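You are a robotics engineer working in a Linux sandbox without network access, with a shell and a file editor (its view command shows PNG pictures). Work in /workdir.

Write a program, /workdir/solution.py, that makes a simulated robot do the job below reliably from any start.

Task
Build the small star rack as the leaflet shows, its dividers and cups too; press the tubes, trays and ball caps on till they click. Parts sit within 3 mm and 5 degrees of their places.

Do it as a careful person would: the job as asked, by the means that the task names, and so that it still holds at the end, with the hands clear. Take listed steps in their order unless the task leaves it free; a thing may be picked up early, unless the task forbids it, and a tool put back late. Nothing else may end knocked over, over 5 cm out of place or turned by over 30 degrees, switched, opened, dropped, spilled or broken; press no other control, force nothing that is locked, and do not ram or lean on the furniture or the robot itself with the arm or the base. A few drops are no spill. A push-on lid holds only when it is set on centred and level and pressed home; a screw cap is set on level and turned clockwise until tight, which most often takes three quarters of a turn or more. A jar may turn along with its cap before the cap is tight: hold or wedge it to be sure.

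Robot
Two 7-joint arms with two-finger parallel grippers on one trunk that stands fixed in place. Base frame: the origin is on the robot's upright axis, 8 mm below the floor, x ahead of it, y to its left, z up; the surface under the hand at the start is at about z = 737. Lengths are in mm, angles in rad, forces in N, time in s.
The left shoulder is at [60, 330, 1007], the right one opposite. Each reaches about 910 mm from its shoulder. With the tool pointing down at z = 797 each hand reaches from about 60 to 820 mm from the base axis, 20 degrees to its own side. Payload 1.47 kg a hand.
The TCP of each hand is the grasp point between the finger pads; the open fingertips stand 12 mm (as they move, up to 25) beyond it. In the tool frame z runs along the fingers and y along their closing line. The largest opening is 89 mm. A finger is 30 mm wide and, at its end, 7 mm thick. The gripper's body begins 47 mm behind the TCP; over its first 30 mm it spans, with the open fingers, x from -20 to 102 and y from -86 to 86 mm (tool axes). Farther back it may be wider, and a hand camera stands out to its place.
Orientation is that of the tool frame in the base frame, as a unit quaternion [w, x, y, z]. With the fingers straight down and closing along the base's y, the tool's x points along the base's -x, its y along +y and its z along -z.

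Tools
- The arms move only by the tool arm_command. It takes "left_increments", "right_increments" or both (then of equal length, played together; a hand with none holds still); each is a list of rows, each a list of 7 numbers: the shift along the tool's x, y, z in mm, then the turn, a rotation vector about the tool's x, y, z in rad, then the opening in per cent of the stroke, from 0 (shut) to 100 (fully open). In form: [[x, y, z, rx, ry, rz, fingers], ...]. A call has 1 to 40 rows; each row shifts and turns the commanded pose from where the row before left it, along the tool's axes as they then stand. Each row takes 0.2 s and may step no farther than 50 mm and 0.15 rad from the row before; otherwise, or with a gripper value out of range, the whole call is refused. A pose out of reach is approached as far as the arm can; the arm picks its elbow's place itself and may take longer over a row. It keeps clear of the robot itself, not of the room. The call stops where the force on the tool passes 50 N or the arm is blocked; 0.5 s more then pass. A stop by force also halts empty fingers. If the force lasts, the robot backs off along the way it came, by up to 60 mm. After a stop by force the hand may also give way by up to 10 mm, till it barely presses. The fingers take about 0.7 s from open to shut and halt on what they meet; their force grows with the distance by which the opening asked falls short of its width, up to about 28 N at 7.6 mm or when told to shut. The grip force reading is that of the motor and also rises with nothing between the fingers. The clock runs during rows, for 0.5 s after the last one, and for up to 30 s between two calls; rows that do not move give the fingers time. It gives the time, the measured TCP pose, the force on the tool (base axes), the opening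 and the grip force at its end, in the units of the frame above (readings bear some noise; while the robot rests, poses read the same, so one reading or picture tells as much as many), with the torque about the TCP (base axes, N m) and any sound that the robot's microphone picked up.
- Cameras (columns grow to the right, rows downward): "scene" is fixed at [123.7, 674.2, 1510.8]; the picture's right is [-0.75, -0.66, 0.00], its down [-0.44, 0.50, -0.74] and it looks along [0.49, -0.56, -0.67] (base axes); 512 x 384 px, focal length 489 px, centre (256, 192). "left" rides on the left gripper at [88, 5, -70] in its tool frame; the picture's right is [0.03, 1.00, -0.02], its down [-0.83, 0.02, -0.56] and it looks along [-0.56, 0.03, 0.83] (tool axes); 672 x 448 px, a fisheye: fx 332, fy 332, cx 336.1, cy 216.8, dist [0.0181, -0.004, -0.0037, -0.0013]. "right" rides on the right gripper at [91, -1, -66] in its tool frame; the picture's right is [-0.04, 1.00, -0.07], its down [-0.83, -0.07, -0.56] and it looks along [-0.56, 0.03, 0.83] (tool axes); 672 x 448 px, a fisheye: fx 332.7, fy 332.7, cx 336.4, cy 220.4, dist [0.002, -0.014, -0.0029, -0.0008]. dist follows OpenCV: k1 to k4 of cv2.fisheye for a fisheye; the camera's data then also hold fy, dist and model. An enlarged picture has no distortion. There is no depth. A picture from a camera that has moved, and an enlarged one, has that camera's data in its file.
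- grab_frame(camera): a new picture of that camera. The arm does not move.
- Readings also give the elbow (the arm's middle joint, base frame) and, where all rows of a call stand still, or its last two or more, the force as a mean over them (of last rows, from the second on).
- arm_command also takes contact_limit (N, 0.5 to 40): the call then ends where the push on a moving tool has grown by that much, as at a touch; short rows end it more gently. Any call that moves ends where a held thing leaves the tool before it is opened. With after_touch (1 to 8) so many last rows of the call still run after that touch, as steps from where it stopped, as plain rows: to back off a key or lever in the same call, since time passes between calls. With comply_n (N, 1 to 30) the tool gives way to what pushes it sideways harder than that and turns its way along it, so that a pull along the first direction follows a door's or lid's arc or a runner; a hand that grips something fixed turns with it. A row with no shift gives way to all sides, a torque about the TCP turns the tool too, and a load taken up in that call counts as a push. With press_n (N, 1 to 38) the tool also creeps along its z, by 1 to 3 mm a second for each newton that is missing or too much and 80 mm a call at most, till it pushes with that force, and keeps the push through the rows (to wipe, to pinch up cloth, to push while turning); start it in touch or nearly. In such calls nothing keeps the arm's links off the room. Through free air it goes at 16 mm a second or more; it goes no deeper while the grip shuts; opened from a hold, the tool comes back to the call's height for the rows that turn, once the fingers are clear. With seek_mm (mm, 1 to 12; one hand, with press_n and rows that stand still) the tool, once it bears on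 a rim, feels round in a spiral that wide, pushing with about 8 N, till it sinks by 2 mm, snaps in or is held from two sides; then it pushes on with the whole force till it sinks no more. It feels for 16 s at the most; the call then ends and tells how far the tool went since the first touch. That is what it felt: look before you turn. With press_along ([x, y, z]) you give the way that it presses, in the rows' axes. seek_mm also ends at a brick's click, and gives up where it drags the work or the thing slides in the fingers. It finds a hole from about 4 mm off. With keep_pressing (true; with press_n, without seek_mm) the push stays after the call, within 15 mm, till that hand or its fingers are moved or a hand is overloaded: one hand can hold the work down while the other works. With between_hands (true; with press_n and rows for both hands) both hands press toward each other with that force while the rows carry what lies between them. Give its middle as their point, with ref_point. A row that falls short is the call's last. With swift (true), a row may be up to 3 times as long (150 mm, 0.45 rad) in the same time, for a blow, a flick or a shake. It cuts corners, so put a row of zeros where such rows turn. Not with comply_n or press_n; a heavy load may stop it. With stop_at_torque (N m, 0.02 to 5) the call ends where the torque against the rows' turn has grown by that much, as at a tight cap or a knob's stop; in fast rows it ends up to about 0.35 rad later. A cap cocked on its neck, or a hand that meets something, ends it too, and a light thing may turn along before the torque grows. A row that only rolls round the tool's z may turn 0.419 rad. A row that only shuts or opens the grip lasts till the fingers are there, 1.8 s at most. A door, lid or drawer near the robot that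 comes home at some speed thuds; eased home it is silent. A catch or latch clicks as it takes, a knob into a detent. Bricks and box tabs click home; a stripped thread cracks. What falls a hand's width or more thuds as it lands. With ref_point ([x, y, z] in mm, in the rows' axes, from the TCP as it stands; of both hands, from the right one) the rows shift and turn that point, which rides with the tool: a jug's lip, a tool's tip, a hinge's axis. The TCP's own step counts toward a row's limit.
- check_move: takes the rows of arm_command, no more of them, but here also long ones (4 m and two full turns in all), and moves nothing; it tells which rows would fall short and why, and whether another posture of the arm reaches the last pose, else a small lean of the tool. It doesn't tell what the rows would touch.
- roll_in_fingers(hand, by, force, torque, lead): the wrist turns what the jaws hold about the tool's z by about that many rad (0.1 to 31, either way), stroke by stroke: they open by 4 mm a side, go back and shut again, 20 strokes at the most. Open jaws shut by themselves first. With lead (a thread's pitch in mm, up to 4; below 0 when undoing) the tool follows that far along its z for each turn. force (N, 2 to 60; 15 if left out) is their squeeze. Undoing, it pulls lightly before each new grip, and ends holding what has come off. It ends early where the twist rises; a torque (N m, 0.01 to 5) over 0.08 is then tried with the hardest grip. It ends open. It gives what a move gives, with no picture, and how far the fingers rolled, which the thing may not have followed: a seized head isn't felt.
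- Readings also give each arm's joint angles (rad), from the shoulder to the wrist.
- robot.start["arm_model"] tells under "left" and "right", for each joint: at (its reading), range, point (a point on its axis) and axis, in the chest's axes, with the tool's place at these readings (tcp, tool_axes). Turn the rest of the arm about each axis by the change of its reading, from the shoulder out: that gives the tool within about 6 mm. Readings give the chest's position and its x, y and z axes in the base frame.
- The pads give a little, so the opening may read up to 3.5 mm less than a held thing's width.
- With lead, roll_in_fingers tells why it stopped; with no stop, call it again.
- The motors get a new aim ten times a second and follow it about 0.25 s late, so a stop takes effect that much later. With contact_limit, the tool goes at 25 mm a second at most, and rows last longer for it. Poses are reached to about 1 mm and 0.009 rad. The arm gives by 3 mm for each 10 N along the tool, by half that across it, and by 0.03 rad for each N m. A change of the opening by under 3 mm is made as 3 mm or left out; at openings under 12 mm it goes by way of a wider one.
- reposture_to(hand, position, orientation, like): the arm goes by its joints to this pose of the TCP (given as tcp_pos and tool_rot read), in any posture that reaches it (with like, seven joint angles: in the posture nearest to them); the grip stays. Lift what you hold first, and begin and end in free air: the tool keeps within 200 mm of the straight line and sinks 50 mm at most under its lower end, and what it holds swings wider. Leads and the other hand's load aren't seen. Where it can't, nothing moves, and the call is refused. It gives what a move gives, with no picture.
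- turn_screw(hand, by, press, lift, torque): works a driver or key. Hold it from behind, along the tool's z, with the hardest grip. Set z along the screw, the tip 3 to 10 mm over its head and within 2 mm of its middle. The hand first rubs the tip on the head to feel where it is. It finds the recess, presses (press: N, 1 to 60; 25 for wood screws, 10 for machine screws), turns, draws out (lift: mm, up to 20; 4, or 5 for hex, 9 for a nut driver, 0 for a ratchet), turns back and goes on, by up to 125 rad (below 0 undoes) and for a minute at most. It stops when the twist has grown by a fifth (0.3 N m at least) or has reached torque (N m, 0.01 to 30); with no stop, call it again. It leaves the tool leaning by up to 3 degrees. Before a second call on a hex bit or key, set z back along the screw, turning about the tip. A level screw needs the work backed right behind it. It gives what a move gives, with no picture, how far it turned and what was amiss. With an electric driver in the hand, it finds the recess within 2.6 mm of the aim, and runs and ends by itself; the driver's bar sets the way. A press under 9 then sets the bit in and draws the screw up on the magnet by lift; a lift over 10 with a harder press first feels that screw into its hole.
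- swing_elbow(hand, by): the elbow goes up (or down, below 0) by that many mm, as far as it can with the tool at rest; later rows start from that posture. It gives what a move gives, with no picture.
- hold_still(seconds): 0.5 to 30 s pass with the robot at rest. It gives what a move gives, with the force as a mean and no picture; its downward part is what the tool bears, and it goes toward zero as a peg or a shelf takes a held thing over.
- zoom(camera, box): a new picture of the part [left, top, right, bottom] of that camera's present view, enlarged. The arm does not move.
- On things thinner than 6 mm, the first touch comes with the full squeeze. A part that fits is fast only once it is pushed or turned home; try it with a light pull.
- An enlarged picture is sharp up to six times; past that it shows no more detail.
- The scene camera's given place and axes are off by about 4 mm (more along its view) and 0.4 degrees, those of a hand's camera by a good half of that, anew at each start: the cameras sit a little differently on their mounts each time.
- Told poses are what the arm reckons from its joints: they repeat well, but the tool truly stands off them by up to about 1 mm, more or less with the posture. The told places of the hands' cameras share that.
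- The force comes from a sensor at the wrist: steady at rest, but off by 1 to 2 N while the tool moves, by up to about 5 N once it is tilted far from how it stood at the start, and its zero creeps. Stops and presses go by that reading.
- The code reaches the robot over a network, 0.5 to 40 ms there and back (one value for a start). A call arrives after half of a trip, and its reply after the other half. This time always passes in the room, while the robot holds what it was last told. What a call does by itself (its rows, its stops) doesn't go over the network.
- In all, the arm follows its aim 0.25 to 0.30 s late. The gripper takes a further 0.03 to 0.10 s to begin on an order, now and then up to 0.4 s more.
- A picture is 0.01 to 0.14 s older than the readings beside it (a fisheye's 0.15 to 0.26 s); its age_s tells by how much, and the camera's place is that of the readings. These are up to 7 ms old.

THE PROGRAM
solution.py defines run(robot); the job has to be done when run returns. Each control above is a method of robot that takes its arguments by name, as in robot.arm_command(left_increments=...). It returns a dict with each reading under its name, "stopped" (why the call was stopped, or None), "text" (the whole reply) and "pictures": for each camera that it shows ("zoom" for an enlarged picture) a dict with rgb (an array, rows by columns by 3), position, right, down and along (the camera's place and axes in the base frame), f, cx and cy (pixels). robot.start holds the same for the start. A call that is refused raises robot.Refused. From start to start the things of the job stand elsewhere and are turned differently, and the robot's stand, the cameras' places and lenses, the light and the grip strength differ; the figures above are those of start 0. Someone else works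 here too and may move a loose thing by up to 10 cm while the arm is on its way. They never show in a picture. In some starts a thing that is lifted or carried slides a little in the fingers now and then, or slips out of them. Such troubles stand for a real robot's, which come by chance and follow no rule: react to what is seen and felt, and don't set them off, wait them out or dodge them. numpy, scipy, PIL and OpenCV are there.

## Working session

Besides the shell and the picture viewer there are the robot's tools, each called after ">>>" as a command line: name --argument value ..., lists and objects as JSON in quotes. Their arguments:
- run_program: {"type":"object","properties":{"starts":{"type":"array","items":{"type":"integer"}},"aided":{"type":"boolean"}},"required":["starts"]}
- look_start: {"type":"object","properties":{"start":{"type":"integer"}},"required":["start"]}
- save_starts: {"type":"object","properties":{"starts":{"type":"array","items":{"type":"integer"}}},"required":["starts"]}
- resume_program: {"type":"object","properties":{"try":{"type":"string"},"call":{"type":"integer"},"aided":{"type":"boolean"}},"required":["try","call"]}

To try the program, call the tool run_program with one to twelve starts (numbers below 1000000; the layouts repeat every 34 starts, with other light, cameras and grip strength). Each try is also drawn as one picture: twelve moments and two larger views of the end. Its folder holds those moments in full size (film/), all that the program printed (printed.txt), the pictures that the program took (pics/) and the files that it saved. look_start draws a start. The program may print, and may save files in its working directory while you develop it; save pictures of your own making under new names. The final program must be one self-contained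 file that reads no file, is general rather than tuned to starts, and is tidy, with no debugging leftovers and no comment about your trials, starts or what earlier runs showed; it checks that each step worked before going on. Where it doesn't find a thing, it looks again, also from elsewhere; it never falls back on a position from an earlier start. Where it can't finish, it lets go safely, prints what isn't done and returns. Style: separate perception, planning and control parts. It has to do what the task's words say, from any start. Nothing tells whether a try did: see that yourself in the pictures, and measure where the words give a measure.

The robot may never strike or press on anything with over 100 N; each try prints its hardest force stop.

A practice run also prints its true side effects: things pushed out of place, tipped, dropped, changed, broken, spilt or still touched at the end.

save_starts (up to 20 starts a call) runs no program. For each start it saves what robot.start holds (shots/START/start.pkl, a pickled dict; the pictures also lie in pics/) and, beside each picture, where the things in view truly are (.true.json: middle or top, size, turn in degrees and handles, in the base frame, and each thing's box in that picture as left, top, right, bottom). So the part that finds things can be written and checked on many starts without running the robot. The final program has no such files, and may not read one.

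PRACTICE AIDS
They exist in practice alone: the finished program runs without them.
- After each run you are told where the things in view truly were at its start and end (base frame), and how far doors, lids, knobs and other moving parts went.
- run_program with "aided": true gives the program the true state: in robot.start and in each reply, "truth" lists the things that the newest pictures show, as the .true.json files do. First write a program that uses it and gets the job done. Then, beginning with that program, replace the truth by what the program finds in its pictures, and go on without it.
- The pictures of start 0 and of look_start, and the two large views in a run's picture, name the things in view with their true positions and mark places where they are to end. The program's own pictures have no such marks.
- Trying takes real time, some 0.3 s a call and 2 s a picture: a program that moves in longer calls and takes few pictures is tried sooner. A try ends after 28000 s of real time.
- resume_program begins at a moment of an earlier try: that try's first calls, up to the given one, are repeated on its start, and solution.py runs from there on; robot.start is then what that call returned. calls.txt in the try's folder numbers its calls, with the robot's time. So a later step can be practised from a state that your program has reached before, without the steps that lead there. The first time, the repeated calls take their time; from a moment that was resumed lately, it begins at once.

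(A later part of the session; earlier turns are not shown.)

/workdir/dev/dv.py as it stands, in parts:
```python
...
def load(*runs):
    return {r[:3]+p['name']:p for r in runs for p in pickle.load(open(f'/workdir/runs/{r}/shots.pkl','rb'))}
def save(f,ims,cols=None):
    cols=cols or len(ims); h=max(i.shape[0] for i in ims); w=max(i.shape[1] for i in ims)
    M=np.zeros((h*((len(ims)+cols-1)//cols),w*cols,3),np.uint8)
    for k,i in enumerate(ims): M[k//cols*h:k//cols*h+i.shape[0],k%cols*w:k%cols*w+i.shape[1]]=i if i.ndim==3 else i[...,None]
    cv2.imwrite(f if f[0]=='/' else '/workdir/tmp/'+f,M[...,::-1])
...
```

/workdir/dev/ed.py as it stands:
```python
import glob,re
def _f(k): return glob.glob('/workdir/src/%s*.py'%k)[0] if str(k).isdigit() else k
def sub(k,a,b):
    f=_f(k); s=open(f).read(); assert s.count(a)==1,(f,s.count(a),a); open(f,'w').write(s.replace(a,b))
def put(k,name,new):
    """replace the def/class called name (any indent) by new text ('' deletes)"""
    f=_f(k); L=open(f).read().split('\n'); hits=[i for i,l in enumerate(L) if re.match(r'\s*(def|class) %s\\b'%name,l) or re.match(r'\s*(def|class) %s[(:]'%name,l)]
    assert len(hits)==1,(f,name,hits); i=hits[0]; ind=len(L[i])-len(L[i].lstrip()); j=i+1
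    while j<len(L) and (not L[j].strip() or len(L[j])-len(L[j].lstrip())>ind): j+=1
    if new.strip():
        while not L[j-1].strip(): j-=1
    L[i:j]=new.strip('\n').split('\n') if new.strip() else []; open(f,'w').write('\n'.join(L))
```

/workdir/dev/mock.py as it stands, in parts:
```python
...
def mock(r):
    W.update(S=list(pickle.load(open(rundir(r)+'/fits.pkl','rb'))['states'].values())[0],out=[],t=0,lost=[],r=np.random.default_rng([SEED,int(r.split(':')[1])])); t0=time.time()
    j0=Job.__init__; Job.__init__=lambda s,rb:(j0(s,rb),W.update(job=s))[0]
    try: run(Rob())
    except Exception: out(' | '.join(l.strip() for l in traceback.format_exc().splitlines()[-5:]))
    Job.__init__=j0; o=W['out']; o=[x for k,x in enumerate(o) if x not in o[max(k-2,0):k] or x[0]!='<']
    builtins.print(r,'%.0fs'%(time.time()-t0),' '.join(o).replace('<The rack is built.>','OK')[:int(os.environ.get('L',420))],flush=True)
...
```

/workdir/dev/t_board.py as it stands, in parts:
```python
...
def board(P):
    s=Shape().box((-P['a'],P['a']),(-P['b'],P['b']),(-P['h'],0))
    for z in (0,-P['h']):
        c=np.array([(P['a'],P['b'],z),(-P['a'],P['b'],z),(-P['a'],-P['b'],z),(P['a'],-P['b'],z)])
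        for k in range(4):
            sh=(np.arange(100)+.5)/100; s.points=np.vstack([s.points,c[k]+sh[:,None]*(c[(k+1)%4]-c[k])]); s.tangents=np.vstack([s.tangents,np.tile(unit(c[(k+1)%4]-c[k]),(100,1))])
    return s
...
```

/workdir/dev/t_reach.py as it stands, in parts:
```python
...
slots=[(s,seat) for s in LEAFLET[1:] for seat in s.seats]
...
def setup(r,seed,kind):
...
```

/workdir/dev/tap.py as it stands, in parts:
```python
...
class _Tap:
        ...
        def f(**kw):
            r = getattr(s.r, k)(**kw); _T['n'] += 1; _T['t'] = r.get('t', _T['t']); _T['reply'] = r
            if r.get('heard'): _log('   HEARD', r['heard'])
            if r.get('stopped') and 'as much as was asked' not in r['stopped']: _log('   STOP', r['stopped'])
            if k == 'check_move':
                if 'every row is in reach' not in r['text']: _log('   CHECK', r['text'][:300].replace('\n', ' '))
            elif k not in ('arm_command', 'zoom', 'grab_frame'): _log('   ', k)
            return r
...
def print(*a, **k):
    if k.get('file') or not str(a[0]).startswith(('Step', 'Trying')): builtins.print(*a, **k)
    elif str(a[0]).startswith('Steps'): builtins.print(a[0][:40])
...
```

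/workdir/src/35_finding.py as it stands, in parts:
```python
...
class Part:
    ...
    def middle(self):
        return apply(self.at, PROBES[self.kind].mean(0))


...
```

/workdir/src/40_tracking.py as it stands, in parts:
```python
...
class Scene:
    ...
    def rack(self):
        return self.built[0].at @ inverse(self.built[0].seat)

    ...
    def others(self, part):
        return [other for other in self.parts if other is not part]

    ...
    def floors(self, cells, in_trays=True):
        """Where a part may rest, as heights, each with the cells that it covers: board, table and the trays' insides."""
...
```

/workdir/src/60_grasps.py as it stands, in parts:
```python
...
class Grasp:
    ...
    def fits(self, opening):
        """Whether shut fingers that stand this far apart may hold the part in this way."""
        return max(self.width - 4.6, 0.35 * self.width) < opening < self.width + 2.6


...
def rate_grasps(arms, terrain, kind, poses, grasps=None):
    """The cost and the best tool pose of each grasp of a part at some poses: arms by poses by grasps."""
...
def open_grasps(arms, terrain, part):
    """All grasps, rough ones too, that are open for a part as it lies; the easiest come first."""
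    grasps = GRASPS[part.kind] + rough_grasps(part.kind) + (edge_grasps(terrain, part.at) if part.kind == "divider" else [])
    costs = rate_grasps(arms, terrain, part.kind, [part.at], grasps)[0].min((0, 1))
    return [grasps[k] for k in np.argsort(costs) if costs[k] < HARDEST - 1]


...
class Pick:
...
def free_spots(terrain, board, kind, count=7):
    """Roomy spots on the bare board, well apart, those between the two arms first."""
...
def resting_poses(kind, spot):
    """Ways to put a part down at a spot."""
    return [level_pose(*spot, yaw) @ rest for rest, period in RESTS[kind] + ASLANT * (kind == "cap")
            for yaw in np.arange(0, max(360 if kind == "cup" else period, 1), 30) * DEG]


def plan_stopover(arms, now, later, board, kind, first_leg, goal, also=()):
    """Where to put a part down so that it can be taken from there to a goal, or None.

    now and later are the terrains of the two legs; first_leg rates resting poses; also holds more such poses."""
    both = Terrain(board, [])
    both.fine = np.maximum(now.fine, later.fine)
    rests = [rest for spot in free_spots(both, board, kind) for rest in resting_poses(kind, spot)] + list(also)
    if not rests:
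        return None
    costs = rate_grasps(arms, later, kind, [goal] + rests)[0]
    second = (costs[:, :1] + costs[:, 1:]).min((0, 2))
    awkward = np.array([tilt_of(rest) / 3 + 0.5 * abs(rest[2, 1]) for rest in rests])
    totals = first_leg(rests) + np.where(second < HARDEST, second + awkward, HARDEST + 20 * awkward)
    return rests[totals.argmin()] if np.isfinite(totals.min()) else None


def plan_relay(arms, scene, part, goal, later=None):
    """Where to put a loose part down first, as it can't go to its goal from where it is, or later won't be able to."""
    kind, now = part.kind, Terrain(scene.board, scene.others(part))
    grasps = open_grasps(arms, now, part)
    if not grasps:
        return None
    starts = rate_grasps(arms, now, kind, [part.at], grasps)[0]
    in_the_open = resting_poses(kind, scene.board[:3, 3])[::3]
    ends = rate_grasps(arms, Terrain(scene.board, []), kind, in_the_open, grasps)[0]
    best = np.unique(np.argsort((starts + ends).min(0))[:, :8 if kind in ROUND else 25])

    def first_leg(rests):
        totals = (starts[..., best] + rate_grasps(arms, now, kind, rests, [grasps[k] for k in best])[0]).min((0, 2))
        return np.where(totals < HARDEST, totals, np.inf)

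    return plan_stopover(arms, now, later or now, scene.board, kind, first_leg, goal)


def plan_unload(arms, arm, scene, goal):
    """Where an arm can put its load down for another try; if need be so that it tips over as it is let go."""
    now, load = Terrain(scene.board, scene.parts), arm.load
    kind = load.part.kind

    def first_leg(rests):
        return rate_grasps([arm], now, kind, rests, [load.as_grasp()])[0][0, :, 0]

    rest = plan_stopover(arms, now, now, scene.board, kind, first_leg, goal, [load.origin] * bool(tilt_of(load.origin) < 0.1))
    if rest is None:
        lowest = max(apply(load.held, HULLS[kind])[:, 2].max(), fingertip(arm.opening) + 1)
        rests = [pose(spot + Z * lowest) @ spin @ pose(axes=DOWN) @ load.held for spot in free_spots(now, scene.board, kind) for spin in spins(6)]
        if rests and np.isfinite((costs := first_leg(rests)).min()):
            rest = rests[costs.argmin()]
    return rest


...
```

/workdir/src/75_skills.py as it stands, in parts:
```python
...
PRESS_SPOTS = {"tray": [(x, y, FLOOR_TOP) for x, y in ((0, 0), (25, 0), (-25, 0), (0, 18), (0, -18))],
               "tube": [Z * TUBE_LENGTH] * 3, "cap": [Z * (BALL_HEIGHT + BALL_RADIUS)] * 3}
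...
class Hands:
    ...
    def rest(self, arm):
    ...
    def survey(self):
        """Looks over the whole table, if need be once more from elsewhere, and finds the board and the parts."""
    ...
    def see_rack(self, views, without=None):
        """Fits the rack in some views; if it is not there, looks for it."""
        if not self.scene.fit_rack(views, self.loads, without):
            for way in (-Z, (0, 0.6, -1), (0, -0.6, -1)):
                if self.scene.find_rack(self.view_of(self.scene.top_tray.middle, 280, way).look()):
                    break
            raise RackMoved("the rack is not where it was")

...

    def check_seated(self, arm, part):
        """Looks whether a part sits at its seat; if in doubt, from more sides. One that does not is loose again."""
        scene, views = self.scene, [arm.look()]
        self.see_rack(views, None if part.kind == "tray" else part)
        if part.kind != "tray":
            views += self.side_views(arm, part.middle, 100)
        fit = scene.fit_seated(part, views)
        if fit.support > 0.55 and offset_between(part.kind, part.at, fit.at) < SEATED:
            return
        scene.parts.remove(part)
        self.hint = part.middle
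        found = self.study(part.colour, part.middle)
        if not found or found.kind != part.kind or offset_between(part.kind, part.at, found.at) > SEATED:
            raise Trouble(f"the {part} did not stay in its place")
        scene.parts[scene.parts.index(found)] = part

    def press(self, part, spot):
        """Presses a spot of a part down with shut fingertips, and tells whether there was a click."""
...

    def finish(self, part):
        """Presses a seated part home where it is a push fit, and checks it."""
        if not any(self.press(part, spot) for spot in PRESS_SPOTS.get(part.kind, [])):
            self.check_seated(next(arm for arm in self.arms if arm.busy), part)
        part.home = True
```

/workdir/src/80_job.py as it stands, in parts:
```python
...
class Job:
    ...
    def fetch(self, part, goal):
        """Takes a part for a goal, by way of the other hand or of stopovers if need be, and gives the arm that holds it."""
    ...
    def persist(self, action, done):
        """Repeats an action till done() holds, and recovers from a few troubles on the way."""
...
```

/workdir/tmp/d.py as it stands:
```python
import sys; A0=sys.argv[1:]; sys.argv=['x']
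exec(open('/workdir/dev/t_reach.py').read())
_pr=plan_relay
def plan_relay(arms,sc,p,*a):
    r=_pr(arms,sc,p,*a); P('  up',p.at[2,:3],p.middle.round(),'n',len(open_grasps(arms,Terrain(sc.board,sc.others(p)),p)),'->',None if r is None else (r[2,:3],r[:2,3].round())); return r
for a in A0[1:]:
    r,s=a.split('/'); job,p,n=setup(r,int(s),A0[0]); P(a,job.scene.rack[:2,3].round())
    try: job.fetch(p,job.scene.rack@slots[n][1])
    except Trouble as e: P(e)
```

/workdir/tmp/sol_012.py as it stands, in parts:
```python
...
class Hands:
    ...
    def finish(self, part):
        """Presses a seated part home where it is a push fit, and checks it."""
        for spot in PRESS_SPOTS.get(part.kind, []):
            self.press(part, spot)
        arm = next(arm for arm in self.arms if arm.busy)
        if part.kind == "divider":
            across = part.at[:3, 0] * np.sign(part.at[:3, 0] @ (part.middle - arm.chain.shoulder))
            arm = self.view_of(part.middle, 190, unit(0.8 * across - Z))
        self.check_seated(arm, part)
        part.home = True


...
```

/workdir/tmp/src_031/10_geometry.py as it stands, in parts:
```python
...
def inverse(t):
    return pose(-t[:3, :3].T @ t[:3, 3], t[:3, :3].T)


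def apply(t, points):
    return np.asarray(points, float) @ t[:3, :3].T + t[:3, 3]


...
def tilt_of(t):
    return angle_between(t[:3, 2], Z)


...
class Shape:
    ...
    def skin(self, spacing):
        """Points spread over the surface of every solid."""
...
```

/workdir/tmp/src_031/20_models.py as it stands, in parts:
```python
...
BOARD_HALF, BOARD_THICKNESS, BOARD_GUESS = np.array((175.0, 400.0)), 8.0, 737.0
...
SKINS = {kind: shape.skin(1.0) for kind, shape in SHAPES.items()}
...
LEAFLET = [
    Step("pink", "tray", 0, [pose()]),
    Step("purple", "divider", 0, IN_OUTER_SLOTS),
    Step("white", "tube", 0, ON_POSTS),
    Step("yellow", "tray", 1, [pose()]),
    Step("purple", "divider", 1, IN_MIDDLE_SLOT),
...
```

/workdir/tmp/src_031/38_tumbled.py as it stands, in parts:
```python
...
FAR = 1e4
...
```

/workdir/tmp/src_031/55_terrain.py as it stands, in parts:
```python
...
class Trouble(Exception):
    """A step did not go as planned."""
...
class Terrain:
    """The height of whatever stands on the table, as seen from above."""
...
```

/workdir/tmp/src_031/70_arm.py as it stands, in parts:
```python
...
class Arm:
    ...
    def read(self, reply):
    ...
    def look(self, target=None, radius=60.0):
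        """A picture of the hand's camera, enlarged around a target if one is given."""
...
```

```bash
cd /workdir && export OMP_NUM_THREADS=1; python tmp/d.py cup 31:16/2 31:16/3 31:17/0 31:17/1 | cut -c1-150; python tmp/d.py tube 31:18/3
```

```text
31:16/2 [478.  31.]
  up [ 0.  0. -1.] [470.   1. 977.] n 58 -> (array([-1.,  0.,  0.]), array([ 552., -252.]))
  up [-1.  0.  0.] [ 540. -230.  749.] n 194 -> (array([-1.,  0.,  0.]), array([ 552., -252.]))
  up [-1.  0.  0.] [ 540. -230.  749.] n 194 -> (array([-1.,  0.,  0.]), array([ 552., -252.]))
  up [-1.  0.  0.] [ 540. -230.  749.] n 194 -> (array([-1.,  0.,  0.]), array([ 552., -252.]))
  up [-1.  0.  0.] [ 540. -230.  749.] n 194 -> (array([-1.,  0.,  0.]), array([ 552., -252.]))
  up [-1.  0.  0.] [ 540. -230.  749.] n 194 -> (array([-1.,  0.,  0.]), array([ 552., -252.]))
the purple cup can't be brought to its place
31:16/3 [478.  31.]
  up [ 0.  0. -1.] [463.  -3. 977.] n 21 -> (array([-1.,  0.,  0.]), array([ 552., -252.]))
  up [-1. -0.  0.] [ 540. -230.  749.] n 194 -> (array([-1.,  0.,  0.]), array([ 552., -252.]))
  up [-1.  0.  0.] [ 540. -230.  749.] n 194 -> (array([-1.,  0.,  0.]), array([ 552., -252.]))
  up [-1.  0.  0.] [ 540. -230.  749.] n 194 -> (array([-1.,  0.,  0.]), array([ 552., -252.]))
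  up [-1.  0.  0.] [ 540. -230.  749.] n 194 -> (array([-1.,  0.,  0.]), array([ 552., -252.]))
  up [-1.  0.  0.] [ 540. -230.  749.] n 194 -> (array([-1.,  0.,  0.]), array([ 552., -252.]))
the purple cup can't be brought to its place
31:17/0 [552. -37.]
  up [ 0.  0. -1.] [ 355. -475.  758.] n 284 -> (array([-1.,  0.,  0.]), array([ 571., -296.]))
  up [-1.  0. -0.] [ 558. -274.  757.] n 212 -> (array([-1.,  0.,  0.]), array([ 650., -302.]))
  up [-1.  0. -0.] [ 637. -280.  757.] n 203 -> (array([-1.,  0.,  0.]), array([ 650., -302.]))
  up [-1.  0. -0.] [ 637. -280.  757.] n 203 -> (array([-1.,  0.,  0.]), array([ 650., -302.]))
  up [-1.  0.  0.] [ 637. -280.  757.] n 203 -> (array([-1.,  0.,  0.]), array([ 650., -302.]))
  up [-1.  0.  0.] [ 637. -280.  757.] n 203 -> (array([-1.,  0.,  0.]), array([ 650., -302.]))
the purple cup can't be brought to its place
31:17/1 [552. -37.]
  up [ 0.  0. -1.] [429. 230. 758.] n 312 -> (array([0., 1., 0.]), array([608., 254.]))
  up [ 0.  1. -0.] [596. 231. 766.] n 166 -> (array([0., 1., 0.]), array([608., 254.]))
  up [ 0.  1. -0.] [596. 231. 766.] n 166 -> (array([0., 1., 0.]), array([608., 254.]))
  up [0. 1. 0.] [596. 231. 766.] n 166 -> (array([0., 1., 0.]), array([608., 254.]))
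  up [0. 1. 0.] [596. 231. 766.] n 166 -> (array([0., 1., 0.]), array([608., 254.]))
  up [0. 1. 0.] [596. 231. 766.] n 166 -> (array([0., 1., 0.]), array([608., 254.]))
the purple cup can't be brought to its place
31:18/3 [531. -34.]
  up [-1.  0.  0.] [569. -70. 869.] n 2 -> (array([-1.,  0.,  0.]), array([ 477., -217.]))
the left arm has no way to where it should go
```

```bash
cd /workdir && cat > tmp/e.py <<'EOF'
import sys; A0=sys.argv[1:]; sys.argv=['x']
exec(open('/workdir/dev/t_reach.py').read())
_ps=plan_stopover; N=[0]
def plan_stopover(arms,now,later,board,kind,first_leg,goal,also=()):
    N[0]+=1
    if N[0]==2:
      for spot in free_spots(now,board,kind):
        rests=resting_poses(kind,spot); f=first_leg(rests); c=rate_grasps(arms,later,kind,[goal]+rests)[0]; s=(c[:,:1]+c[:,1:]).min((0,2))
        P('  ',spot[:2].round(),'first',f.reshape(3,-1).min(1).round(),'second',s.reshape(3,-1).min(1).round(),'both',(f+s).reshape(3,-1).min(1).round())
      raise Trouble('x')
    return _ps(arms,now,later,board,kind,first_leg,goal,also)
for a in A0[1:]:
    N[0]=0; r,s=a.split('/'); job,p,n=setup(r,int(s),A0[0]); P(a,job.scene.rack[:2,3].round(),(job.scene.rack@slots[n][1])[:2,3].round())
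    try: job.fetch(p,job.scene.rack@slots[n][1])
    except Trouble as e: P(e)
EOF
OMP_NUM_THREADS=1 python tmp/e.py cup 31:16/2 31:17/0 31:17/1
```

```text
31:16/2 [478.  31.] [480. 141.]
   [ 303. -173.] first [inf  3. inf] second [ 2. inf inf] both [inf inf inf]
   [303. 221.] first [inf inf inf] second [ 1. inf inf] both [inf inf inf]
   [ 471. -242.] first [inf  3. inf] second [ 2. inf inf] both [inf inf inf]
   [472. 260.] first [inf inf inf] second [ 1. inf inf] both [inf inf inf]
   [ 303. -251.] first [inf  4. inf] second [ 3. inf inf] both [inf inf inf]
   [ 541. -232.] first [inf  3. inf] second [ 2. inf inf] both [inf inf inf]
   [541. 269.] first [inf inf inf] second [ 1. inf inf] both [inf inf inf]
x
31:17/0 [552. -37.] [560.  72.]
   [594. 195.] first [inf  5. inf] second [ 1. inf inf] both [inf inf inf]
   [419. 109.] first [inf  3. inf] second [ 1. inf inf] both [inf inf inf]
   [ 389. -293.] first [inf  3.  9.] second [ 1. inf inf] both [inf inf inf]
   [ 560. -276.] first [inf  3.  8.] second [ 1. inf inf] both [inf inf inf]
   [664. 199.] first [inf inf 12.] second [ 1. inf inf] both [inf inf inf]
   [ 639. -282.] first [inf  3.  8.] second [ 2. inf inf] both [inf inf inf]
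   [ 383. -372.] first [inf  3.  9.] second [ 1. inf inf] both [inf inf inf]
x
31:17/1 [552. -37.] [ 544. -146.]
   [424. 187.] first [inf inf  3.] second [ 1. inf inf] both [inf inf inf]
   [430. 266.] first [inf inf  3.] second [ 2. inf inf] both [inf inf inf]
   [419. 109.] first [inf inf  3.] second [ 1. inf inf] both [inf inf inf]
   [ 389. -293.] first [inf inf inf] second [ 1. inf inf] both [inf inf inf]
   [597. 234.] first [inf inf  3.] second [ 2. inf inf] both [inf inf inf]
   [ 560. -276.] first [inf inf inf] second [ 1. inf inf] both [inf inf inf]
   [665. 209.] first [inf inf  3.] second [ 2. inf inf] both [inf inf inf]
x
```

```bash
cd /workdir && python - <<'EOF'
import sys; sys.path.insert(0,'dev')
from ed import *
sub(60,'''tilt_of(rest) / 3 + 0.5 * abs(rest[2, 1]) for rest in rests])''','''tilt_of(rest) / 3 + 0.5 * abs(rest[2, 1]) + 0.25 * rest[0, 2] for rest in rests])''')
sub(60,'''    now and later are the terrains of the two legs; first_leg rates resting poses; also holds more such poses."""''','''    now and later are the terrains of the two legs; first_leg rates resting poses; also holds more such poses.
    If no rest will do for the goal, the part comes as near to upright as it can, with its top toward the robot."""''')
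EOF
./mk; export OMP_NUM_THREADS=1; (python dev/t_reach.py 4 cup 31:15 31:16 31:17 > tmp/o1 2>&1) & (O=b.png python dev/t_reach.py 4 cup 31:18 31:39 31:19 > tmp/o2 2>&1); wait; cat tmp/o1 tmp/o2; ./mock
```

```text
  31:15 3 FAIL-RRRRRR the purple cup can't be brought to its place
  31:16 0 FAIL-RRRRRR the purple cup can't be brought to its place
  31:16 1 FAIL-RRRRRR the purple cup can't be brought to its place
  31:17 0 FAIL-RRRRRR the purple cup can't be brought to its place
  31:17 3 FAIL-RRRRRR the purple cup can't be brought to its place
cup {'R': 2, 'RRR': 2, 'FAIL-RRRRRR': 5, 'RR': 2, 'RRRR': 1}
  31:39 0 FAIL-RRRRRR the purple cup can't be brought to its place
  31:39 1 FAIL-RRRRRR the purple cup can't be brought to its place
  31:19 1 FAIL-RRRRRR the purple cup can't be brought to its place
cup {'R': 8, 'RR': 1, 'FAIL-RRRRRR': 3}
16:0 39s OK
16:2 56s Rcap OK
16:1 97s Rcap Rcap Rcap OK
16:4 81s Rcap Rcap Rcap Rcap Rcap Rcap OK
17:6 55s Rcap OK
17:3 93s Rcap Rcap Rcap OK
17:8 75s Rcap Rcap OK
17:5 74s Rcap capL10 Rcap Rcap OK
17:10 60s Rcap Rcap OK
17:12 37s OK
Still running in the background as job /tmp/bash_jobs.1000/e07dcf60dc3b (pid 6849).
```

```bash
cd /workdir && sleep 120; cat /tmp/bash_jobs.1000/e07dcf60dc3b/stdout | tail -5; OMP_NUM_THREADS=1 python tmp/d.py cup 31:15/3 31:16/0 31:39/1 | cut -c1-120 | uniq;  OMP_NUM_THREADS=1 python tmp/e.py cup 31:16/0
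```

```text
17:10 60s Rcap Rcap OK
17:12 37s OK
17:7 71s Rcap Rcap Rcap Rcap Rcap M v G <no hand can get at white cap.> Rcap M v G <no hand can get at white cap.> Rcap M v G <no hand can get at white cap.> Rcap M v G <no hand can get at white cap.> Rcap M v G <no hand can get at white cap.> Rcap M v G <no hand can get at white cap.> Rcap M v G <no hand can get at white cap.> Rcap M v G <no hand can get at white cap.> Rcap M v G <no hand can get at white cap.> Rcap M v G <n
17:14 77s Rcap Rcap Rcap OK
17:11 94s Rcap Rcap Rcap Rcap OK
31:15/3 [565.  -4.]
  up [0. 1. 0.] [469. 145. 772.] n 70 -> (array([-1.,  0.,  0.]), array([423., 195.]))
  up [-1. -0.  0.] [397. 195. 763.] n 194 -> (array([-1.,  0.,  0.]), array([580., 311.]))
  up [-1. -0.  0.] [555. 311. 763.] n 159 -> (array([-1.,  0.,  0.]), array([580., 311.]))
the purple cup can't be brought to its place
31:16/0 [478.  31.]
  up [-1.  0.  0.] [ 341. -181.  748.] n 147 -> (array([-1.,  0.,  0.]), array([ 564., -232.]))
  up [-1. -0.  0.] [ 538. -232.  749.] n 152 -> (array([-1.,  0.,  0.]), array([ 564., -232.]))
  up [-1. -0. -0.] [ 538. -232.  749.] n 152 -> (array([-1.,  0.,  0.]), array([ 564., -232.]))
  up [-1. -0.  0.] [ 538. -232.  749.] n 152 -> (array([-1.,  0.,  0.]), array([ 564., -232.]))
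the purple cup can't be brought to its place
31:39/1 [518.  58.]
  up [ 0.  0. -1.] [ 405. -178.  763.] n 164 -> (array([-1.,  0.,  0.]), array([ 546., -257.]))
  up [-1.  0.  0.] [ 520. -257.  762.] n 162 -> (array([-1.,  0.,  0.]), array([ 615., -269.]))
  up [-1.  0.  0.] [ 589. -269.  762.] n 155 -> (array([-1.,  0.,  0.]), array([ 615., -269.]))
the purple cup can't be brought to its place
31:16/0 [478.  31.] [480. 141.]
   [ 303. -173.] first [inf  3.  5.] second [ 2. inf inf] both [inf inf inf]
   [303. 221.] first [inf inf inf] second [ 1. inf inf] both [inf inf inf]
   [ 471. -242.] first [inf  3.  4.] second [ 2. inf inf] both [inf inf inf]
   [472. 260.] first [inf inf inf] second [ 1. inf inf] both [inf inf inf]
   [ 303. -251.] first [inf  3.  4.] second [ 3. inf inf] both [inf inf inf]
   [ 541. -232.] first [inf  3.  4.] second [ 2. inf inf] both [inf inf inf]
   [541. 269.] first [inf inf inf] second [ 1. inf inf] both [inf inf inf]
x
```

```bash
cd /workdir && python - <<'EOF'
import sys; sys.path.insert(0,'dev')
from ed import *
sub(60,''' + 0.25 * rest[0, 2] for rest in rests])''',''' for rest in rests])
    turned = np.cross(part.at[:3, 2], [rest[:3, 2] for rest in rests])[:, 2]''')
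sub(60,'HARDEST + 20 * awkward)','HARDEST + 20 * awkward - 4 * turned)')
sub(60,'with its top toward the robot.','and is turned by a quarter.')
sub(60,'def plan_stopover(arms, now, later, board, kind,','def plan_stopover(arms, now, later, board, part,')
sub(60,'    both = Terrain(board, [])\n','    kind, both = part.kind, Terrain(board, [])\n')
sub(60,'later or now, scene.board, kind,','later or now, scene.board, part,')
sub(60,'now, now, scene.board, kind,','now, now, scene.board, load.part,')
EOF
./mk; export OMP_NUM_THREADS=1; (python dev/t_reach.py 4 cup 31:15 31:16 31:17 31:39 > tmp/o1 2>&1) & (python dev/mock.py -v 17:7 2>&1 | head -60 | tr '\n' ' ' | cut -c1-900 > tmp/o2 ); wait; cat tmp/o1 tmp/o2
```

```text
  31:16 1 FAIL-RRRRRR the purple cup can't be brought to its place
cup {'R': 4, 'RR': 4, 'RRRR': 4, 'FAIL-RRRRRR': 1, 'RRR': 3}
Rcap traR0 divR1 divR1 Rcap tubL0 tubR0 tubR0 tubR0 traR1 divR0 Rcap tubR0 tubR0 tubR0 tubR0 traR0 divR1 capL4 capL5 Rcap capR2 capR2 Rcap M v G <no hand can get at white cap.> Rcap M v G <no hand can get at white cap.> Rcap M v G <no hand can get at white cap.> Rcap M v G <no hand can get at white cap.> Rcap M v G <no hand can get at white cap.> Rcap M v G <no hand can get at white cap.> Rcap M v G <no hand can get at white cap.> Rcap M 
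```

```bash
cd /workdir && cat > tmp/e.py <<'EOF'
import sys; A0=sys.argv[1:]; sys.argv=['x']
exec(open('/workdir/dev/t_reach.py').read())
SPARE_TRIES=0
_pr=plan_relay
def plan_relay(arms,sc,p,goal,later=None):
    r=_pr(arms,sc,p,goal,later); P(' ',len(sc.built),p,'z',p.at[:3,2].round(2),p.middle.round(),'n',len(open_grasps(arms,Terrain(sc.board,sc.others(p)),p)),later is not None,'->',None if r is None else (r[:3,2].round(1),r[:2,3].round())); return r
mock(A0[0]); sc=W['job'].scene; P(sc.rack[:3,3],sc.board[:3,3]); t=Terrain(sc.board,sc.parts)
im=np.repeat((np.clip(t.fine-t.top+12,0,300)**.5*14).astype(np.uint8)[...,None],3,2)[150:800,300:1300][::-1,::-1]; save('a.png',[cv2.resize(im,None,fx=.6,fy=.6,interpolation=cv2.INTER_AREA)],1)
EOF
OMP_NUM_THREADS=1 python tmp/e.py 17:7
```

```text
  0 white cap z [ 0.88 -0.45  0.12] [ 332. -230.  745.] n 0 True -> None
  3 white cap z [ 0.88 -0.45  0.12] [ 332. -230.  745.] n 0 True -> None
  9 white cap z [ 0.88 -0.45  0.12] [ 332. -230.  745.] n 0 True -> None
  17 white cap z [-0.86  0.49  0.12] [ 383. -529.  753.] n 306 False -> (array([ 0.5, -0.9,  0.1]), array([ 525., -318.]))
  18 white cap z [ 0.88 -0.45  0.12] [ 332. -230.  745.] n 0 False -> None
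17:7 62s Rcap Rcap Rcap Rcap Rcap M v G <Stopped: no hand can get at white cap.> <Steps not done: 9 (white cap), 10 (purple cup)>
[ 542.81 -121.56  742.92] [ 523.29 -159.55  742.92]
```

View /workdir/tmp/a.png

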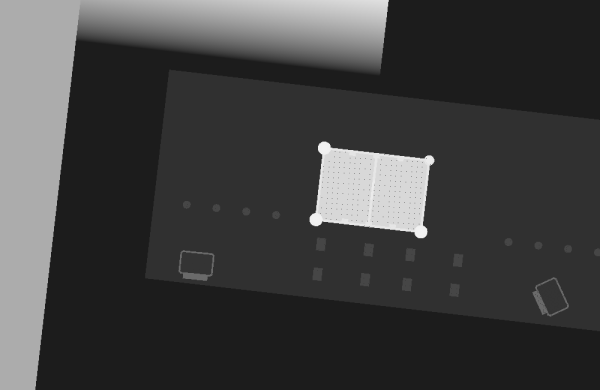

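```bash
cd /workdir && diff tmp/src_031/40_tracking.py src/40_tracking.py; grep -n "def fit_cap" -A32 src/3*.py | cut -d- -f3-; grep -n "def on_bare_table" -A6 src/*.py; grep -n "come_to_rest" src/*
```

```text
53a54,58
>     def bears(self, part):
>         """Whether a loose part lies on or in the rack."""
>         local = apply(inverse(self.rack), part.middle) if self.built else 0 * Z
>         return local[2] > FLOOR_TOP - 1 and (np.abs(local[:2]) < POSTS[0]).all()
> 
99c104
<         """The pose in which a part rests on a floor, if a pose is that near to one along a line of sight; else that pose."""
---
>         """A pose set right: levelled if it is nearly a usual one, and on a floor if one is near along a line of sight."""
102,104c107,109
<         up = max(ups, key=lambda up: up[2])
<         level = pose(middle, swing(up, Z)) @ shifted(at, -middle)
<         lowest = apply(level, SKINS[kind])[:, 2].min()
---
>         level = pose(middle, swing(max(ups, key=lambda up: up[2]), Z)) @ shifted(at, -middle)
>         rest = level if offset_between(kind, level, at) < 3.5 else at
>         lowest = apply(rest, SKINS[kind])[:, 2].min()
106,107c111
<         level = shifted(level, sight * gap / sight[2])
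<         return level if offset_between(kind, level, at) < 4 else at
---
>         return shifted(rest, sight * gap / sight[2]) if abs(gap) < (7.5 if kind == "cap" else 3.5 * (rest is level)) else at
src/38_tumbled.py:61:def fit_cap(at, views, axes, reaches, doubt):
    """Fits a cap in any attitude: first its ball, within some reaches along some axes, then the way its sleeve points.

    The sleeve may be hidden behind the ball, so it keeps the way of the guess unless the edges outweigh a doubt."""
    shape, ball, frame = SHAPES["cap"], Shape().ball(0 * Z, BALL_RADIUS), pose(apply(at, BALL), axes)
    for shifts in reaches:
        frame = search_pose(ball, frame, views, frame, shifts, (0, 0, 0), 0.9)
    sizes = np.max(reaches, 0) / 2 + 0.3
    frame = refine_pose(ball, frame, views, Freedom(frame, sizes, (0, 0, 0))).at

    def merit(fit):
        return (fit.support - 0.5) * fit.count - doubt * angle_between(fit.at[:3, 2], at[:3, 2]) ** 0.7

    fits = [edge_support(shape, pose(frame[:3, 3], swing(Z, up)) @ pose(-BALL), views[-1:], tolerance=1.0)
            for up in (at[:3, 2], *sphere_of_directions(400))]
    free = Freedom(frame, np.minimum(sizes, 1.5), (6, 6, 6))
    return max((refine_pose(shape, fit.at, views, free) for fit in fits[:1] + sorted(fits, key=merit)[-8:]), key=merit)


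def agreement(silhouettes, points):
    """How much the views speak for a part at each point; one view that sees nothing there outweighs the rest."""
    votes = np.array([silhouette.votes_on(points) for silhouette in silhouettes])
    local = apply(inverse(silhouettes[0].board), points)
    sunk = local[..., 2] < -2 - BOARD_THICKNESS * (np.abs(local[..., :2]) > BOARD_HALF).any(-1)
    return np.where(sunk, -1, np.maximum(votes, 0).mean(0) + 0.6 * np.minimum(votes.min(0), 0))


def climb(score, poses, radius):
    """Improves each of many poses by random steps that grow smaller; gives the poses, the best first."""
    random, rows = np.random.default_rng(0), np.arange(len(poses))
    for size in np.geomspace(3 + radius / 10, 0.7, 16):
        moves = np.tile(np.eye(4), (len(poses), 14, 1, 1))
        moves[:, 1:8, :3, 3] = random.normal(0, size, (len(poses), 7, 3))
src/38_tumbled.py:50:def on_bare_table(local):
src/38_tumbled.py-51-    """Whether points, in the board's frame, are over the table and away from the leaflet and the things at its ends."""
src/38_tumbled.py-52-    x, y = local[..., 0], local[..., 1]
src/38_tumbled.py-53-    return (-x < BOARD_HALF[0] + 55) & (x < BOARD_HALF[0] + np.where(y > 50, 35, 220)) & (np.abs(y) < BOARD_HALF[1] + 150)
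src/38_tumbled.py-54-
src/38_tumbled.py-55-
src/38_tumbled.py-56-def sphere_of_directions(count):
src/40_tracking.py:103:    def come_to_rest(self, kind, at, sight=Z):
src/40_tracking.py:125:        part = Part(colour, kind, self.come_to_rest(kind, fits[kind].at))
src/40_tracking.py:135:            fit.at = self.come_to_rest(part.kind, fit.at, view.eye - part.middle)
src/75_skills.py:315:        load.part.at = self.scene.come_to_rest(load.part.kind, arm.at @ load.held)
```

```bash
cd /workdir && python - <<'EOF'
import sys; sys.path.insert(0,'dev')
from ed import *
sub(40,'''        lowest = apply(rest, SKINS[kind])[:, 2].min()
        gap = min((height - lowest for height, covers in self.floors(middle[:2]) if covers), key=abs, default=FAR)
''','''        skin = apply(rest, SKINS[kind])
        outside = (np.abs(apply(inverse(self.board), skin)[:, :2]) - BOARD_HALF).max(1)
        bounds = [np.max(self.board[2, 3] - BOARD_THICKNESS * (outside > doubt) - skin[:, 2]) for doubt in (-4, 4)]
        in_trays = [height - skin[:, 2].min() for height, covers in self.floors(middle[:2])[2:] if covers]
        gap = min([np.clip(0, *bounds)] + in_trays, key=abs)
''')
EOF
./mk; export OMP_NUM_THREADS=1; python dev/mock.py 17:7 31:7 & python dev/mock.py -d 0.05 31:19 31:3; wait; cat mkres; ./lg 31 19 100 112 | cut -c1-200 | head -30
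```

```text
17:7 63s Rcap OK
31:7 37s OK
31:19 106s Rcap DROP[-332  173   28] <purple cup is not in right hand.> Rcup DROP[-214   22   28] <purple cup is not in right hand.> Rcup cupL9w45 DROP[187 127  20] <purple cup is not in right hand.> Rcup Rcup DROP[-151   34   20] <purple cup is not in right hand.> Rcup Rcup Rcup OK
31:3 96s Rcap DROP[ 53 -86  10] <white cap is not in right hand.> Rcap Rcap M V DROP[171 -63  10] <white cap is not in right hand.> Rcap OK
#!/bin/bash
# mkres RUN START CALL : build a program that resumes from the job state saved at that call
cd /workdir
python - $1 $2 $3 <<'PY'
import sys,pickle,base64
r=pickle.load(open('/workdir/runs/%03d_start%s/fits.pkl'%(int(sys.argv[1]),sys.argv[2]),'rb'))['states']
if int(sys.argv[3]) not in r: print('states at',list(r)); sys.exit(1)
open('tmp/res.py','w').write('''
import base64
_S = pickle.loads(base64.b64decode(%r))
def _arm_init(s, robot, side):
    mount, told, aim, asked, busy, lens = _S['arms'][side == 'right']
    s.robot, s.side, s.chain, s.load, s.busy, s.clicks = robot, side, Chain(_S['model'], side), None, busy, 0; s.failures = []
    s.read(robot.hold_still(seconds=0.5)); s.aim, s.asked, s.mount, s.told_mount = aim, asked, mount, told
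    s.lens = View.__new__(View); s.lens.__dict__.update(lens)
Arm.__init__ = _arm_init
def _survey(s):
    s.scene.board = _S['board']
    for c, k, at, seat, home in _S['parts']:
        p = Part(c, k, at); p.seat, p.home = seat, home; s.scene.parts.append(p)
Hands.survey = _survey
''' % base64.b64encode(pickle.dumps(r[int(sys.argv[3])])))
PY
[ $? = 0 ] && cat $4 </dev/null >> tmp/res.py && ./mk tmp/res.py
 101.7 #52 feel r 5.0 left 0.0 off [0.1 -0.2 0.2] r[0.1 0 0.] F [0 0 0.1]
 104.2 #54 feel r 5 left 0.0 off [0.6 0.6 0.2] r[0.1 0 0.] F [-0.2 0 -0.2]
 106.6 #56 held divider f7 s0.77 n211 moved [0.9 -0.1 -0.7] r[-0.1 0.9 -0.5]
 106.6 #56 SEAT
 108.4 #58 STOP stopped in row 6 (right hand): the held thing left the tool; the commanded pose is now the measured one
 108.4 #58 RECOVER the purple divider is not in the right hand
 108.4 #58 == STEP 2 purple divider cpu 28
 110.5 #61 find f8 purple divider [527 -69 742.] t89 missing {}
 110.5 #61 pick? purple divider [514 89 759.] right grasp 9 w3 lean 0 slant 0.00 cost 2.1
```

```bash
cd /workdir && grep -n "== STEP" runs/031_start19/log.txt | cut -c1-80 | head -8; python - <<'EOF'
import pickle,numpy as np
s=pickle.load(open('/workdir/runs/031_start19/fits.pkl','rb'))['states']; print(list(s)[:12])
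for p in s[107]['parts']:
    if p[1] in('divider','tray'): print(p[0],p[1],p[2][:3,3].round(),p[2][2,2].round(2),p[3] is not None)
EOF
cat dev/tap.py | head -70
```

```text
14:  40.1 #27 == STEP 1 pink tray cpu 24
36:  91.4 #46 == STEP 2 purple divider cpu 26
51: 108.4 #58 == STEP 2 purple divider cpu 28
83: 142.6 #87 == STEP 2 purple divider cpu 31
97: 183.3 #107 == STEP 2 purple divider cpu 35
113: 209.8 #119 == STEP 2 purple divider cpu 39
128: 231.5 #126 == STEP 2 purple divider cpu 41
143: 257.5 #135 == STEP 2 purple divider cpu 43
[27, 46, 58, 87, 107, 119, 126, 135, 143, 150, 157, 162]
yellow tray [708. 209. 740.] 1.0 False
orange tray [ 736. -241.  737.] 1.0 False
purple divider [472. -45. 740.] 1.0 False
purple divider [464.  93. 741.] 1.0 False
pink tray [606. -13. 740.] 1.0 True
purple divider [609.  26. 756.] 1.0 True
purple divider [510. -67. 740.] 0.79 False


# ---------------------------------------------------------------- dev tap (not in the final build)
import pickle, time, traceback, os
np.set_printoptions(precision=1, suppress=True, linewidth=200)
_T = dict(t=0, n=0, log=open('log.txt', 'w'), fits=[], k=0, truth=None)
def _log(*a): print('%6.1f #%d' % (_T['t'], _T['n']), *a, file=_T['log'], flush=True)
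def _p(t): return '%s r%s' % (t[:3, 3], turn_of(t) / DEG)
def _d(a, b): return '%s r%s' % (a[:3, 3] - b[:3, 3], turn_of(a @ inverse(b)) / DEG)
class _Tap:
    def __init__(s, r): s.r = r; s.start = r.start; s.Refused = r.Refused
    def __getattr__(s, k):
        def f(**kw):
            r = getattr(s.r, k)(**kw); _T['n'] += 1; _T['t'] = r.get('t', _T['t']); _T['reply'] = r
            if r.get('heard'): _log('   HEARD', r['heard'])
            if r.get('stopped') and 'as much as was asked' not in r['stopped']: _log('   STOP', r['stopped'])
            if k == 'check_move':
                if 'every row is in reach' not in r['text']: _log('   CHECK', r['text'][:300].replace('\n', ' '))
            elif k not in ('arm_command', 'zoom', 'grab_frame'): _log('   ', k)
            return r
        return f
def _wrap(owner, name, before=None, after=None):
    old = owner[name] if isinstance(owner, dict) else getattr(owner, name)
    def new(*a, **kw):
        if before: before(*a, **kw)
        r = old(*a, **kw)
        if after: after(r, *a, **kw)
        return r
    owner.__setitem__(name, new) if isinstance(owner, dict) else setattr(owner, name, new)
def _rec(tag, views, **kw):
    _T['k'] += 1
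    _T['fits'].append(dict(k=_T['k'], tag=tag, views=[dict(v.meta, solids=(v.blockers.frames, v.blockers.halves, v.blockers.rounds)) for v in views if hasattr(v, 'meta')], **kw))
    return 'f%d' % _T['k']
def _look_after(v, arm, *a, **k):
    v.meta = dict(n=_T['n'], side=arm.side, camera=v.camera, told=v.told, tool=v.tool, focal=v.focal, centre=v.centre, lens=v.lens, opening=arm.opening, mount=arm.mount)
    cv2.imwrite('v%04d.jpg' % _T['n'], v.rgb[..., ::-1], [cv2.IMWRITE_JPEG_QUALITY, 96, cv2.IMWRITE_JPEG_SAMPLING_FACTOR, cv2.IMWRITE_JPEG_SAMPLING_FACTOR_444])
_G = globals()
_wrap(Arm, 'look', after=_look_after)
_wrap(Arm, 'feel', after=lambda r, s, goal, force, *a: _log('   feel', s.side[0], force, 'left %.1f' % r, 'off', _d(s.at, goal), 'F', s.force))
_wrap(Chain, 'give', lambda s, q, f: _log('      F', np.array(_T['reply'][('left' if s.shoulder[1] > 0 else 'right') + '_wrist_force']), np.array(_T['reply'][('left' if s.shoulder[1] > 0 else 'right') + '_tcp_pos'])))
_wrap(Arm, 'settle', lambda s, g: _T.__setitem__('n0', _T['n']), lambda r, s, g: _log('   settle', _T['n'] - _T['n0'], _d(s.at, g)))
def _reg0(v, *a): _T['cam'] = v.camera
def _reg1(ok, v, *a): v.meta['camera'] = v.camera; _log('   register', ok, 's%.2f' % _T['sup'], (v.camera - _T['cam'])[:3, 3])
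_wrap(_G, 'register', _reg0, _reg1)
_wrap(Arm, 'set_opening', after=lambda r, s, w: _log('   opening', w, '->', s.opening, 'F', s.force))
_wrap(Arm, 'follow', after=lambda r, s, poses: _log('   go', s.side[0], len(poses), s.at[:3, 3], 'tilt %d spin %d' % (angle_between(s.at[:3, 2], -Z) / DEG, spin_of(s.at) / DEG), 'err', _d(s.at, poses[-1]), 'q3 %.1f' % s.joints[2]))
_wrap(_G, 'fit_held', after=lambda f, load, views: _log('   held', load.part.kind, _rec('held', views, kind=load.part.kind, at=f.at, prior=views[0].tool @ load.held, pad=load.grasp.pad, width=load.grasp.width), 's%.2f n%d' % (f.support, f.count), 'moved', _d(pose(-load.grasp.pad) @ inverse(views[0].tool) @ f.at @ inverse(load.held) @ pose(load.grasp.pad), pose())))
def _refit0(s, part, views): _T['was'] = part.at
_wrap(Scene, 'refit', _refit0, lambda ok, s, part, views: _log('   refit', part, _rec('refit', [views], kind=part.kind, at=part.at, prior=_T['was']), ok, 's%.2f' % (edge_support(part.shape, part.at, [views]).support if ok else _T['sup']), part.at[:3, 3], 'tilt %.0f' % (tilt_of(part.at) / DEG), 'moved', _d(part.at, _T['was'])))
def _rack0(s, *a, **k): _T['was'] = s.rack
def _rack1(ok, s, views, also=(), without=None):
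    top = max((p for p in s.built if p.kind == 'tray' and p is not without), key=lambda p: p.seat[2, 3])
    _log('   rack', _rec('rack', views, kind='tray', at=top.at, prior=_T['was'] @ top.seat), ok, 's%.2f' % _T['sup'], 'moved', _d(top.at, _T['was'] @ top.seat), 'tilt %.2f' % (tilt_of(s.rack) / DEG))
_wrap(_G, 'refine_pose', after=lambda f, *a, **k: _T.__setitem__('sup', f.support))
_wrap(Scene, 'fit_rack', _rack0, _rack1)
_wrap(Scene, 'fit_seated', after=lambda f, s, part, views: _log('   seated', part, _rec('seated', views, kind=part.kind, at=f.at, prior=part.at), 's%.2f n%d' % (f.support, f.count), 'off', _d(inverse(part.at) @ f.at, pose())))
def _find0(s, *a, **k): _T['parts'] = list(s.parts)
_wrap(Scene, 'find', _find0, lambda r, s, views, *a, **k: _log('find', _rec('find', views, board=s.board, parts=[(p.colour, p.kind, p.at, p.seat) for p in _T['parts']], args=a[1:], new=[(p.colour, p.kind, p.at) for p in s.parts if p not in _T['parts']]), '; '.join('%s %s t%d' % (p, p.middle.round(), tilt_of(p.at) / DEG) for p in s.parts if p not in _T['parts']), 'missing', s.missing()))
_wrap(Scene, 'find_tumbled', _find0, lambda p, s, views, held, colour, spot: _log('tumbled', _rec('tumbled', views, board=s.board, parts=[(q.colour, q.kind, q.at, q.seat) for q in _T['parts']], args=(colour, spot), new=[(p.colour, p.kind, p.at)] if p else []), colour, spot, p and '%s %s t%d s%.2f' % (p, p.middle.round(), tilt_of(p.at) / DEG, edge_support(p.shape, p.at, views).support)))
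_wrap(Scene, 'forget_moved', _find0, lambda r, s, view, target: [_log('   FORGOT', p, p.middle, _rec('forgot', [view.mask(s.parts)], kind=p.kind, at=p.at, prior=p.at)) for p in _T['parts'] if p not in s.parts])
_wrap(_G, 'plan_pick', after=lambda p, arms, t, part, goal, gs: _log(' pick?', part, part.middle.round(), p and '%s grasp %d w%.0f lean %.0f slant %.2f cost %.1f' % (p.arm.side, gs.index(p.grasp), p.grasp.width, angle_between(p.tool[:3, 2], -Z) / DEG, p.tool[2, 1], p.cost)))
_wrap(_G, 'choose_site', after=lambda r, arms, s, base: _log('site', _p(r), 'from', _p(base.at), 'board', _p(s.board)))
for _n in ('set_down', 'seat', 'press', 'finish', 'search', 'hand_over', 'study', 'drag', 'shove_rack'): _wrap(Hands, _n, lambda *a, _n=_n, **k: _log(' ' + _n.upper()))
_wrap(Arm, 'wipe', after=lambda r, s, move, f: _log('   wipe', move, s.at[:3, 3], 'F', s.force))
for _n in ('relay', 'recover', 'make_room'): _wrap(Job, _n, lambda s, a, *b, _n=_n: _log(_n.upper(), a))
def _state(job):
    import copy
    d = dict(board=job.scene.board, parts=[(p.colour, p.kind, p.at, p.seat, p.home) for p in job.scene.parts], arms=[(a.mount, a.told_mount, a.aim, a.asked, a.busy, a.lens.__dict__ | dict(rgb=None, tones=None, _field=None, _open=None, hand=None, blockers=None)) for a in job.hands.arms], model={k: job.hands.arms[0].robot.start[k] for k in ('arm_model', 'chest position', 'chest axes')})
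    _T.setdefault('states', {})[_T['n']] = d
def _add0(job, step): _state(job); _log('== STEP', LEAFLET.index(step) + 1, step.colour, step.kind, 'cpu %.0f' % time.process_time())
```

```bash
cd /workdir && python - <<'EOF'
import sys; sys.path.insert(0,'dev')
from ed import *
put(75,'finish','''    def finish(self, part):
        """Presses a seated part home where it is a push fit; without a click to tell that it is there, it is looked at."""
        for spot in PRESS_SPOTS.get(part.kind, []):
            part.home = self.press(part, spot)
            if part.home:
                return
            self.check_seated(part)
        if part.kind in PRESS_SPOTS:
            print(f"A {part} was pressed and looks to be in its place, but no click was heard.")
        else:
            self.check_seated(part)
        part.home = True
''')
sub(75,'def check_seated(self, arm, part):','def check_seated(self, part):')
sub(75,'''        scene, views = self.scene, [arm.look()]
        self.see_rack(views, None''','''        arm = next(arm for arm in self.arms if arm.busy)
        scene, views = self.scene, [arm.look()]
        self.see_rack(views, None''')
EOF
grep -n "check_seated" dev/*.py | cut -c1-100
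cat > tmp/x.py <<'EOF'
def _build(s):
    s.hands.survey(); sc=s.scene
    for p in sc.loose:
        if p.kind=='divider' and tilt_of(p.at)<.1: p.waits=True
    step=LEAFLET[1]
    s.persist(functools.partial(s.add_part, step), functools.partial(s.done, step))
Job.build=_build; SPARE_TRIES=5
EOF
./mkres 31 19 107 tmp/x.py
```

```text
(no output)
```

>>> resume_program --try "031_start19" --call 107

```text
start 19: the program ran to its end; ended at 433 s after 148 calls; force stops 0; side effects: none; picture: runs/032_start19/film.png
truly, at the start (base frame, mm): pink star tray middle [683.0, -33.0, 770.0], turned 8.0 degrees; purple divider middle [515.0, 89.0, 761.0], turned 175.0 degrees; purple divider middle [465.0, 93.0, 761.0], turned 175.0 degrees; purple divider middle [502.0, -61.0, 761.0], turned 175.0 degrees; purple divider middle [473.0, -45.0, 761.0], turned 166.0 degrees; purple hanging cup middle [492.0, 345.0, 763.0], turned 173.0 degrees; purple hanging cup middle [410.0, -337.0, 763.0], turned -84.0 degrees; yellow star tray middle [709.0, 209.0, 770.0], turned 98.0 degrees; orange star tray middle [737.0, -242.0, 766.0], turned -71.0 degrees; white tube middle [515.0, -255.0, 775.0], turned 58.0 degrees; white tube middle [543.0, -264.0, 775.0], turned 174.0 degrees; white tube middle [562.0, 237.0, 775.0], turned 161.0 degrees; white tube middle [598.0, 345.0, 775.0], turned 83.0 degrees; blue tube middle [503.0, -194.0, 775.0], turned -81.0 degrees; blue tube middle [538.0, 206.0, 775.0], turned 107.0 degrees; blue tube middle [590.0, 298.0, 775.0], turned -142.0 degrees
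truly, at the end (base frame, mm): pink star tray middle [695.0, -23.0, 770.0], turned 84.0 degrees; purple divider middle [699.0, 17.0, 777.0], turned -96.0 degrees; purple divider middle [463.0, 94.0, 761.0], turned 175.0 degrees; purple divider middle [528.0, -69.0, 747.0], turned -1.0 degrees; purple divider middle [692.0, -63.0, 777.0], turned 84.0 degrees; purple hanging cup middle [491.0, 346.0, 763.0], turned 173.0 degrees; purple hanging cup middle [407.0, -336.0, 763.0], turned -84.0 degrees; yellow star tray middle [708.0, 209.0, 770.0], turned 98.0 degrees; orange star tray middle [737.0, -242.0, 766.0], turned -71.0 degrees; white tube middle [512.0, -254.0, 775.0], turned 58.0 degrees; white tube middle [540.0, -264.0, 775.0], turned 174.0 degrees; white tube middle [561.0, 237.0, 775.0], turned 161.0 degrees; white tube middle [597.0, 345.0, 775.0], turned 83.0 degrees; blue tube middle [501.0, -193.0, 775.0], turned -81.0 degrees; blue tube middle [537.0, 207.0, 775.0], turned 107.0 degrees; blue tube middle [590.0, 299.0, 775.0], turned -143.0 degrees
Stopped: the purple divider does not lie as it seemed to.
Steps not done: 2 (purple divider), 3 (w
wall 290 sim 433 cpu 39 calls 148
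```

```bash
cd /workdir && cat lg; ./lg 32 19 0 150 | cut -c1-190 | head -120
```

```text
#!/bin/bash
# lg RUN START FROM TO [all]: log lines between two times
f=$(printf "/workdir/runs/%03d_start%s/log.txt" $1 $2)
awk -v a=${3:-0} -v b=${4:-99999} '($1+0>=a && $1+0<=b) || $2 !~ /^#/' $f | { if [ -z "$5" ]; then grep -v "   go \|SEARCH\|   opening"; else cat; fi; } | sed -E 's/ +/ /g; s/\[ /[/g; s/ \]/]/g; s/-0\. /0 /g; s/([0-9])\. /\1 /g' | cut -c1-${W:-170}
```

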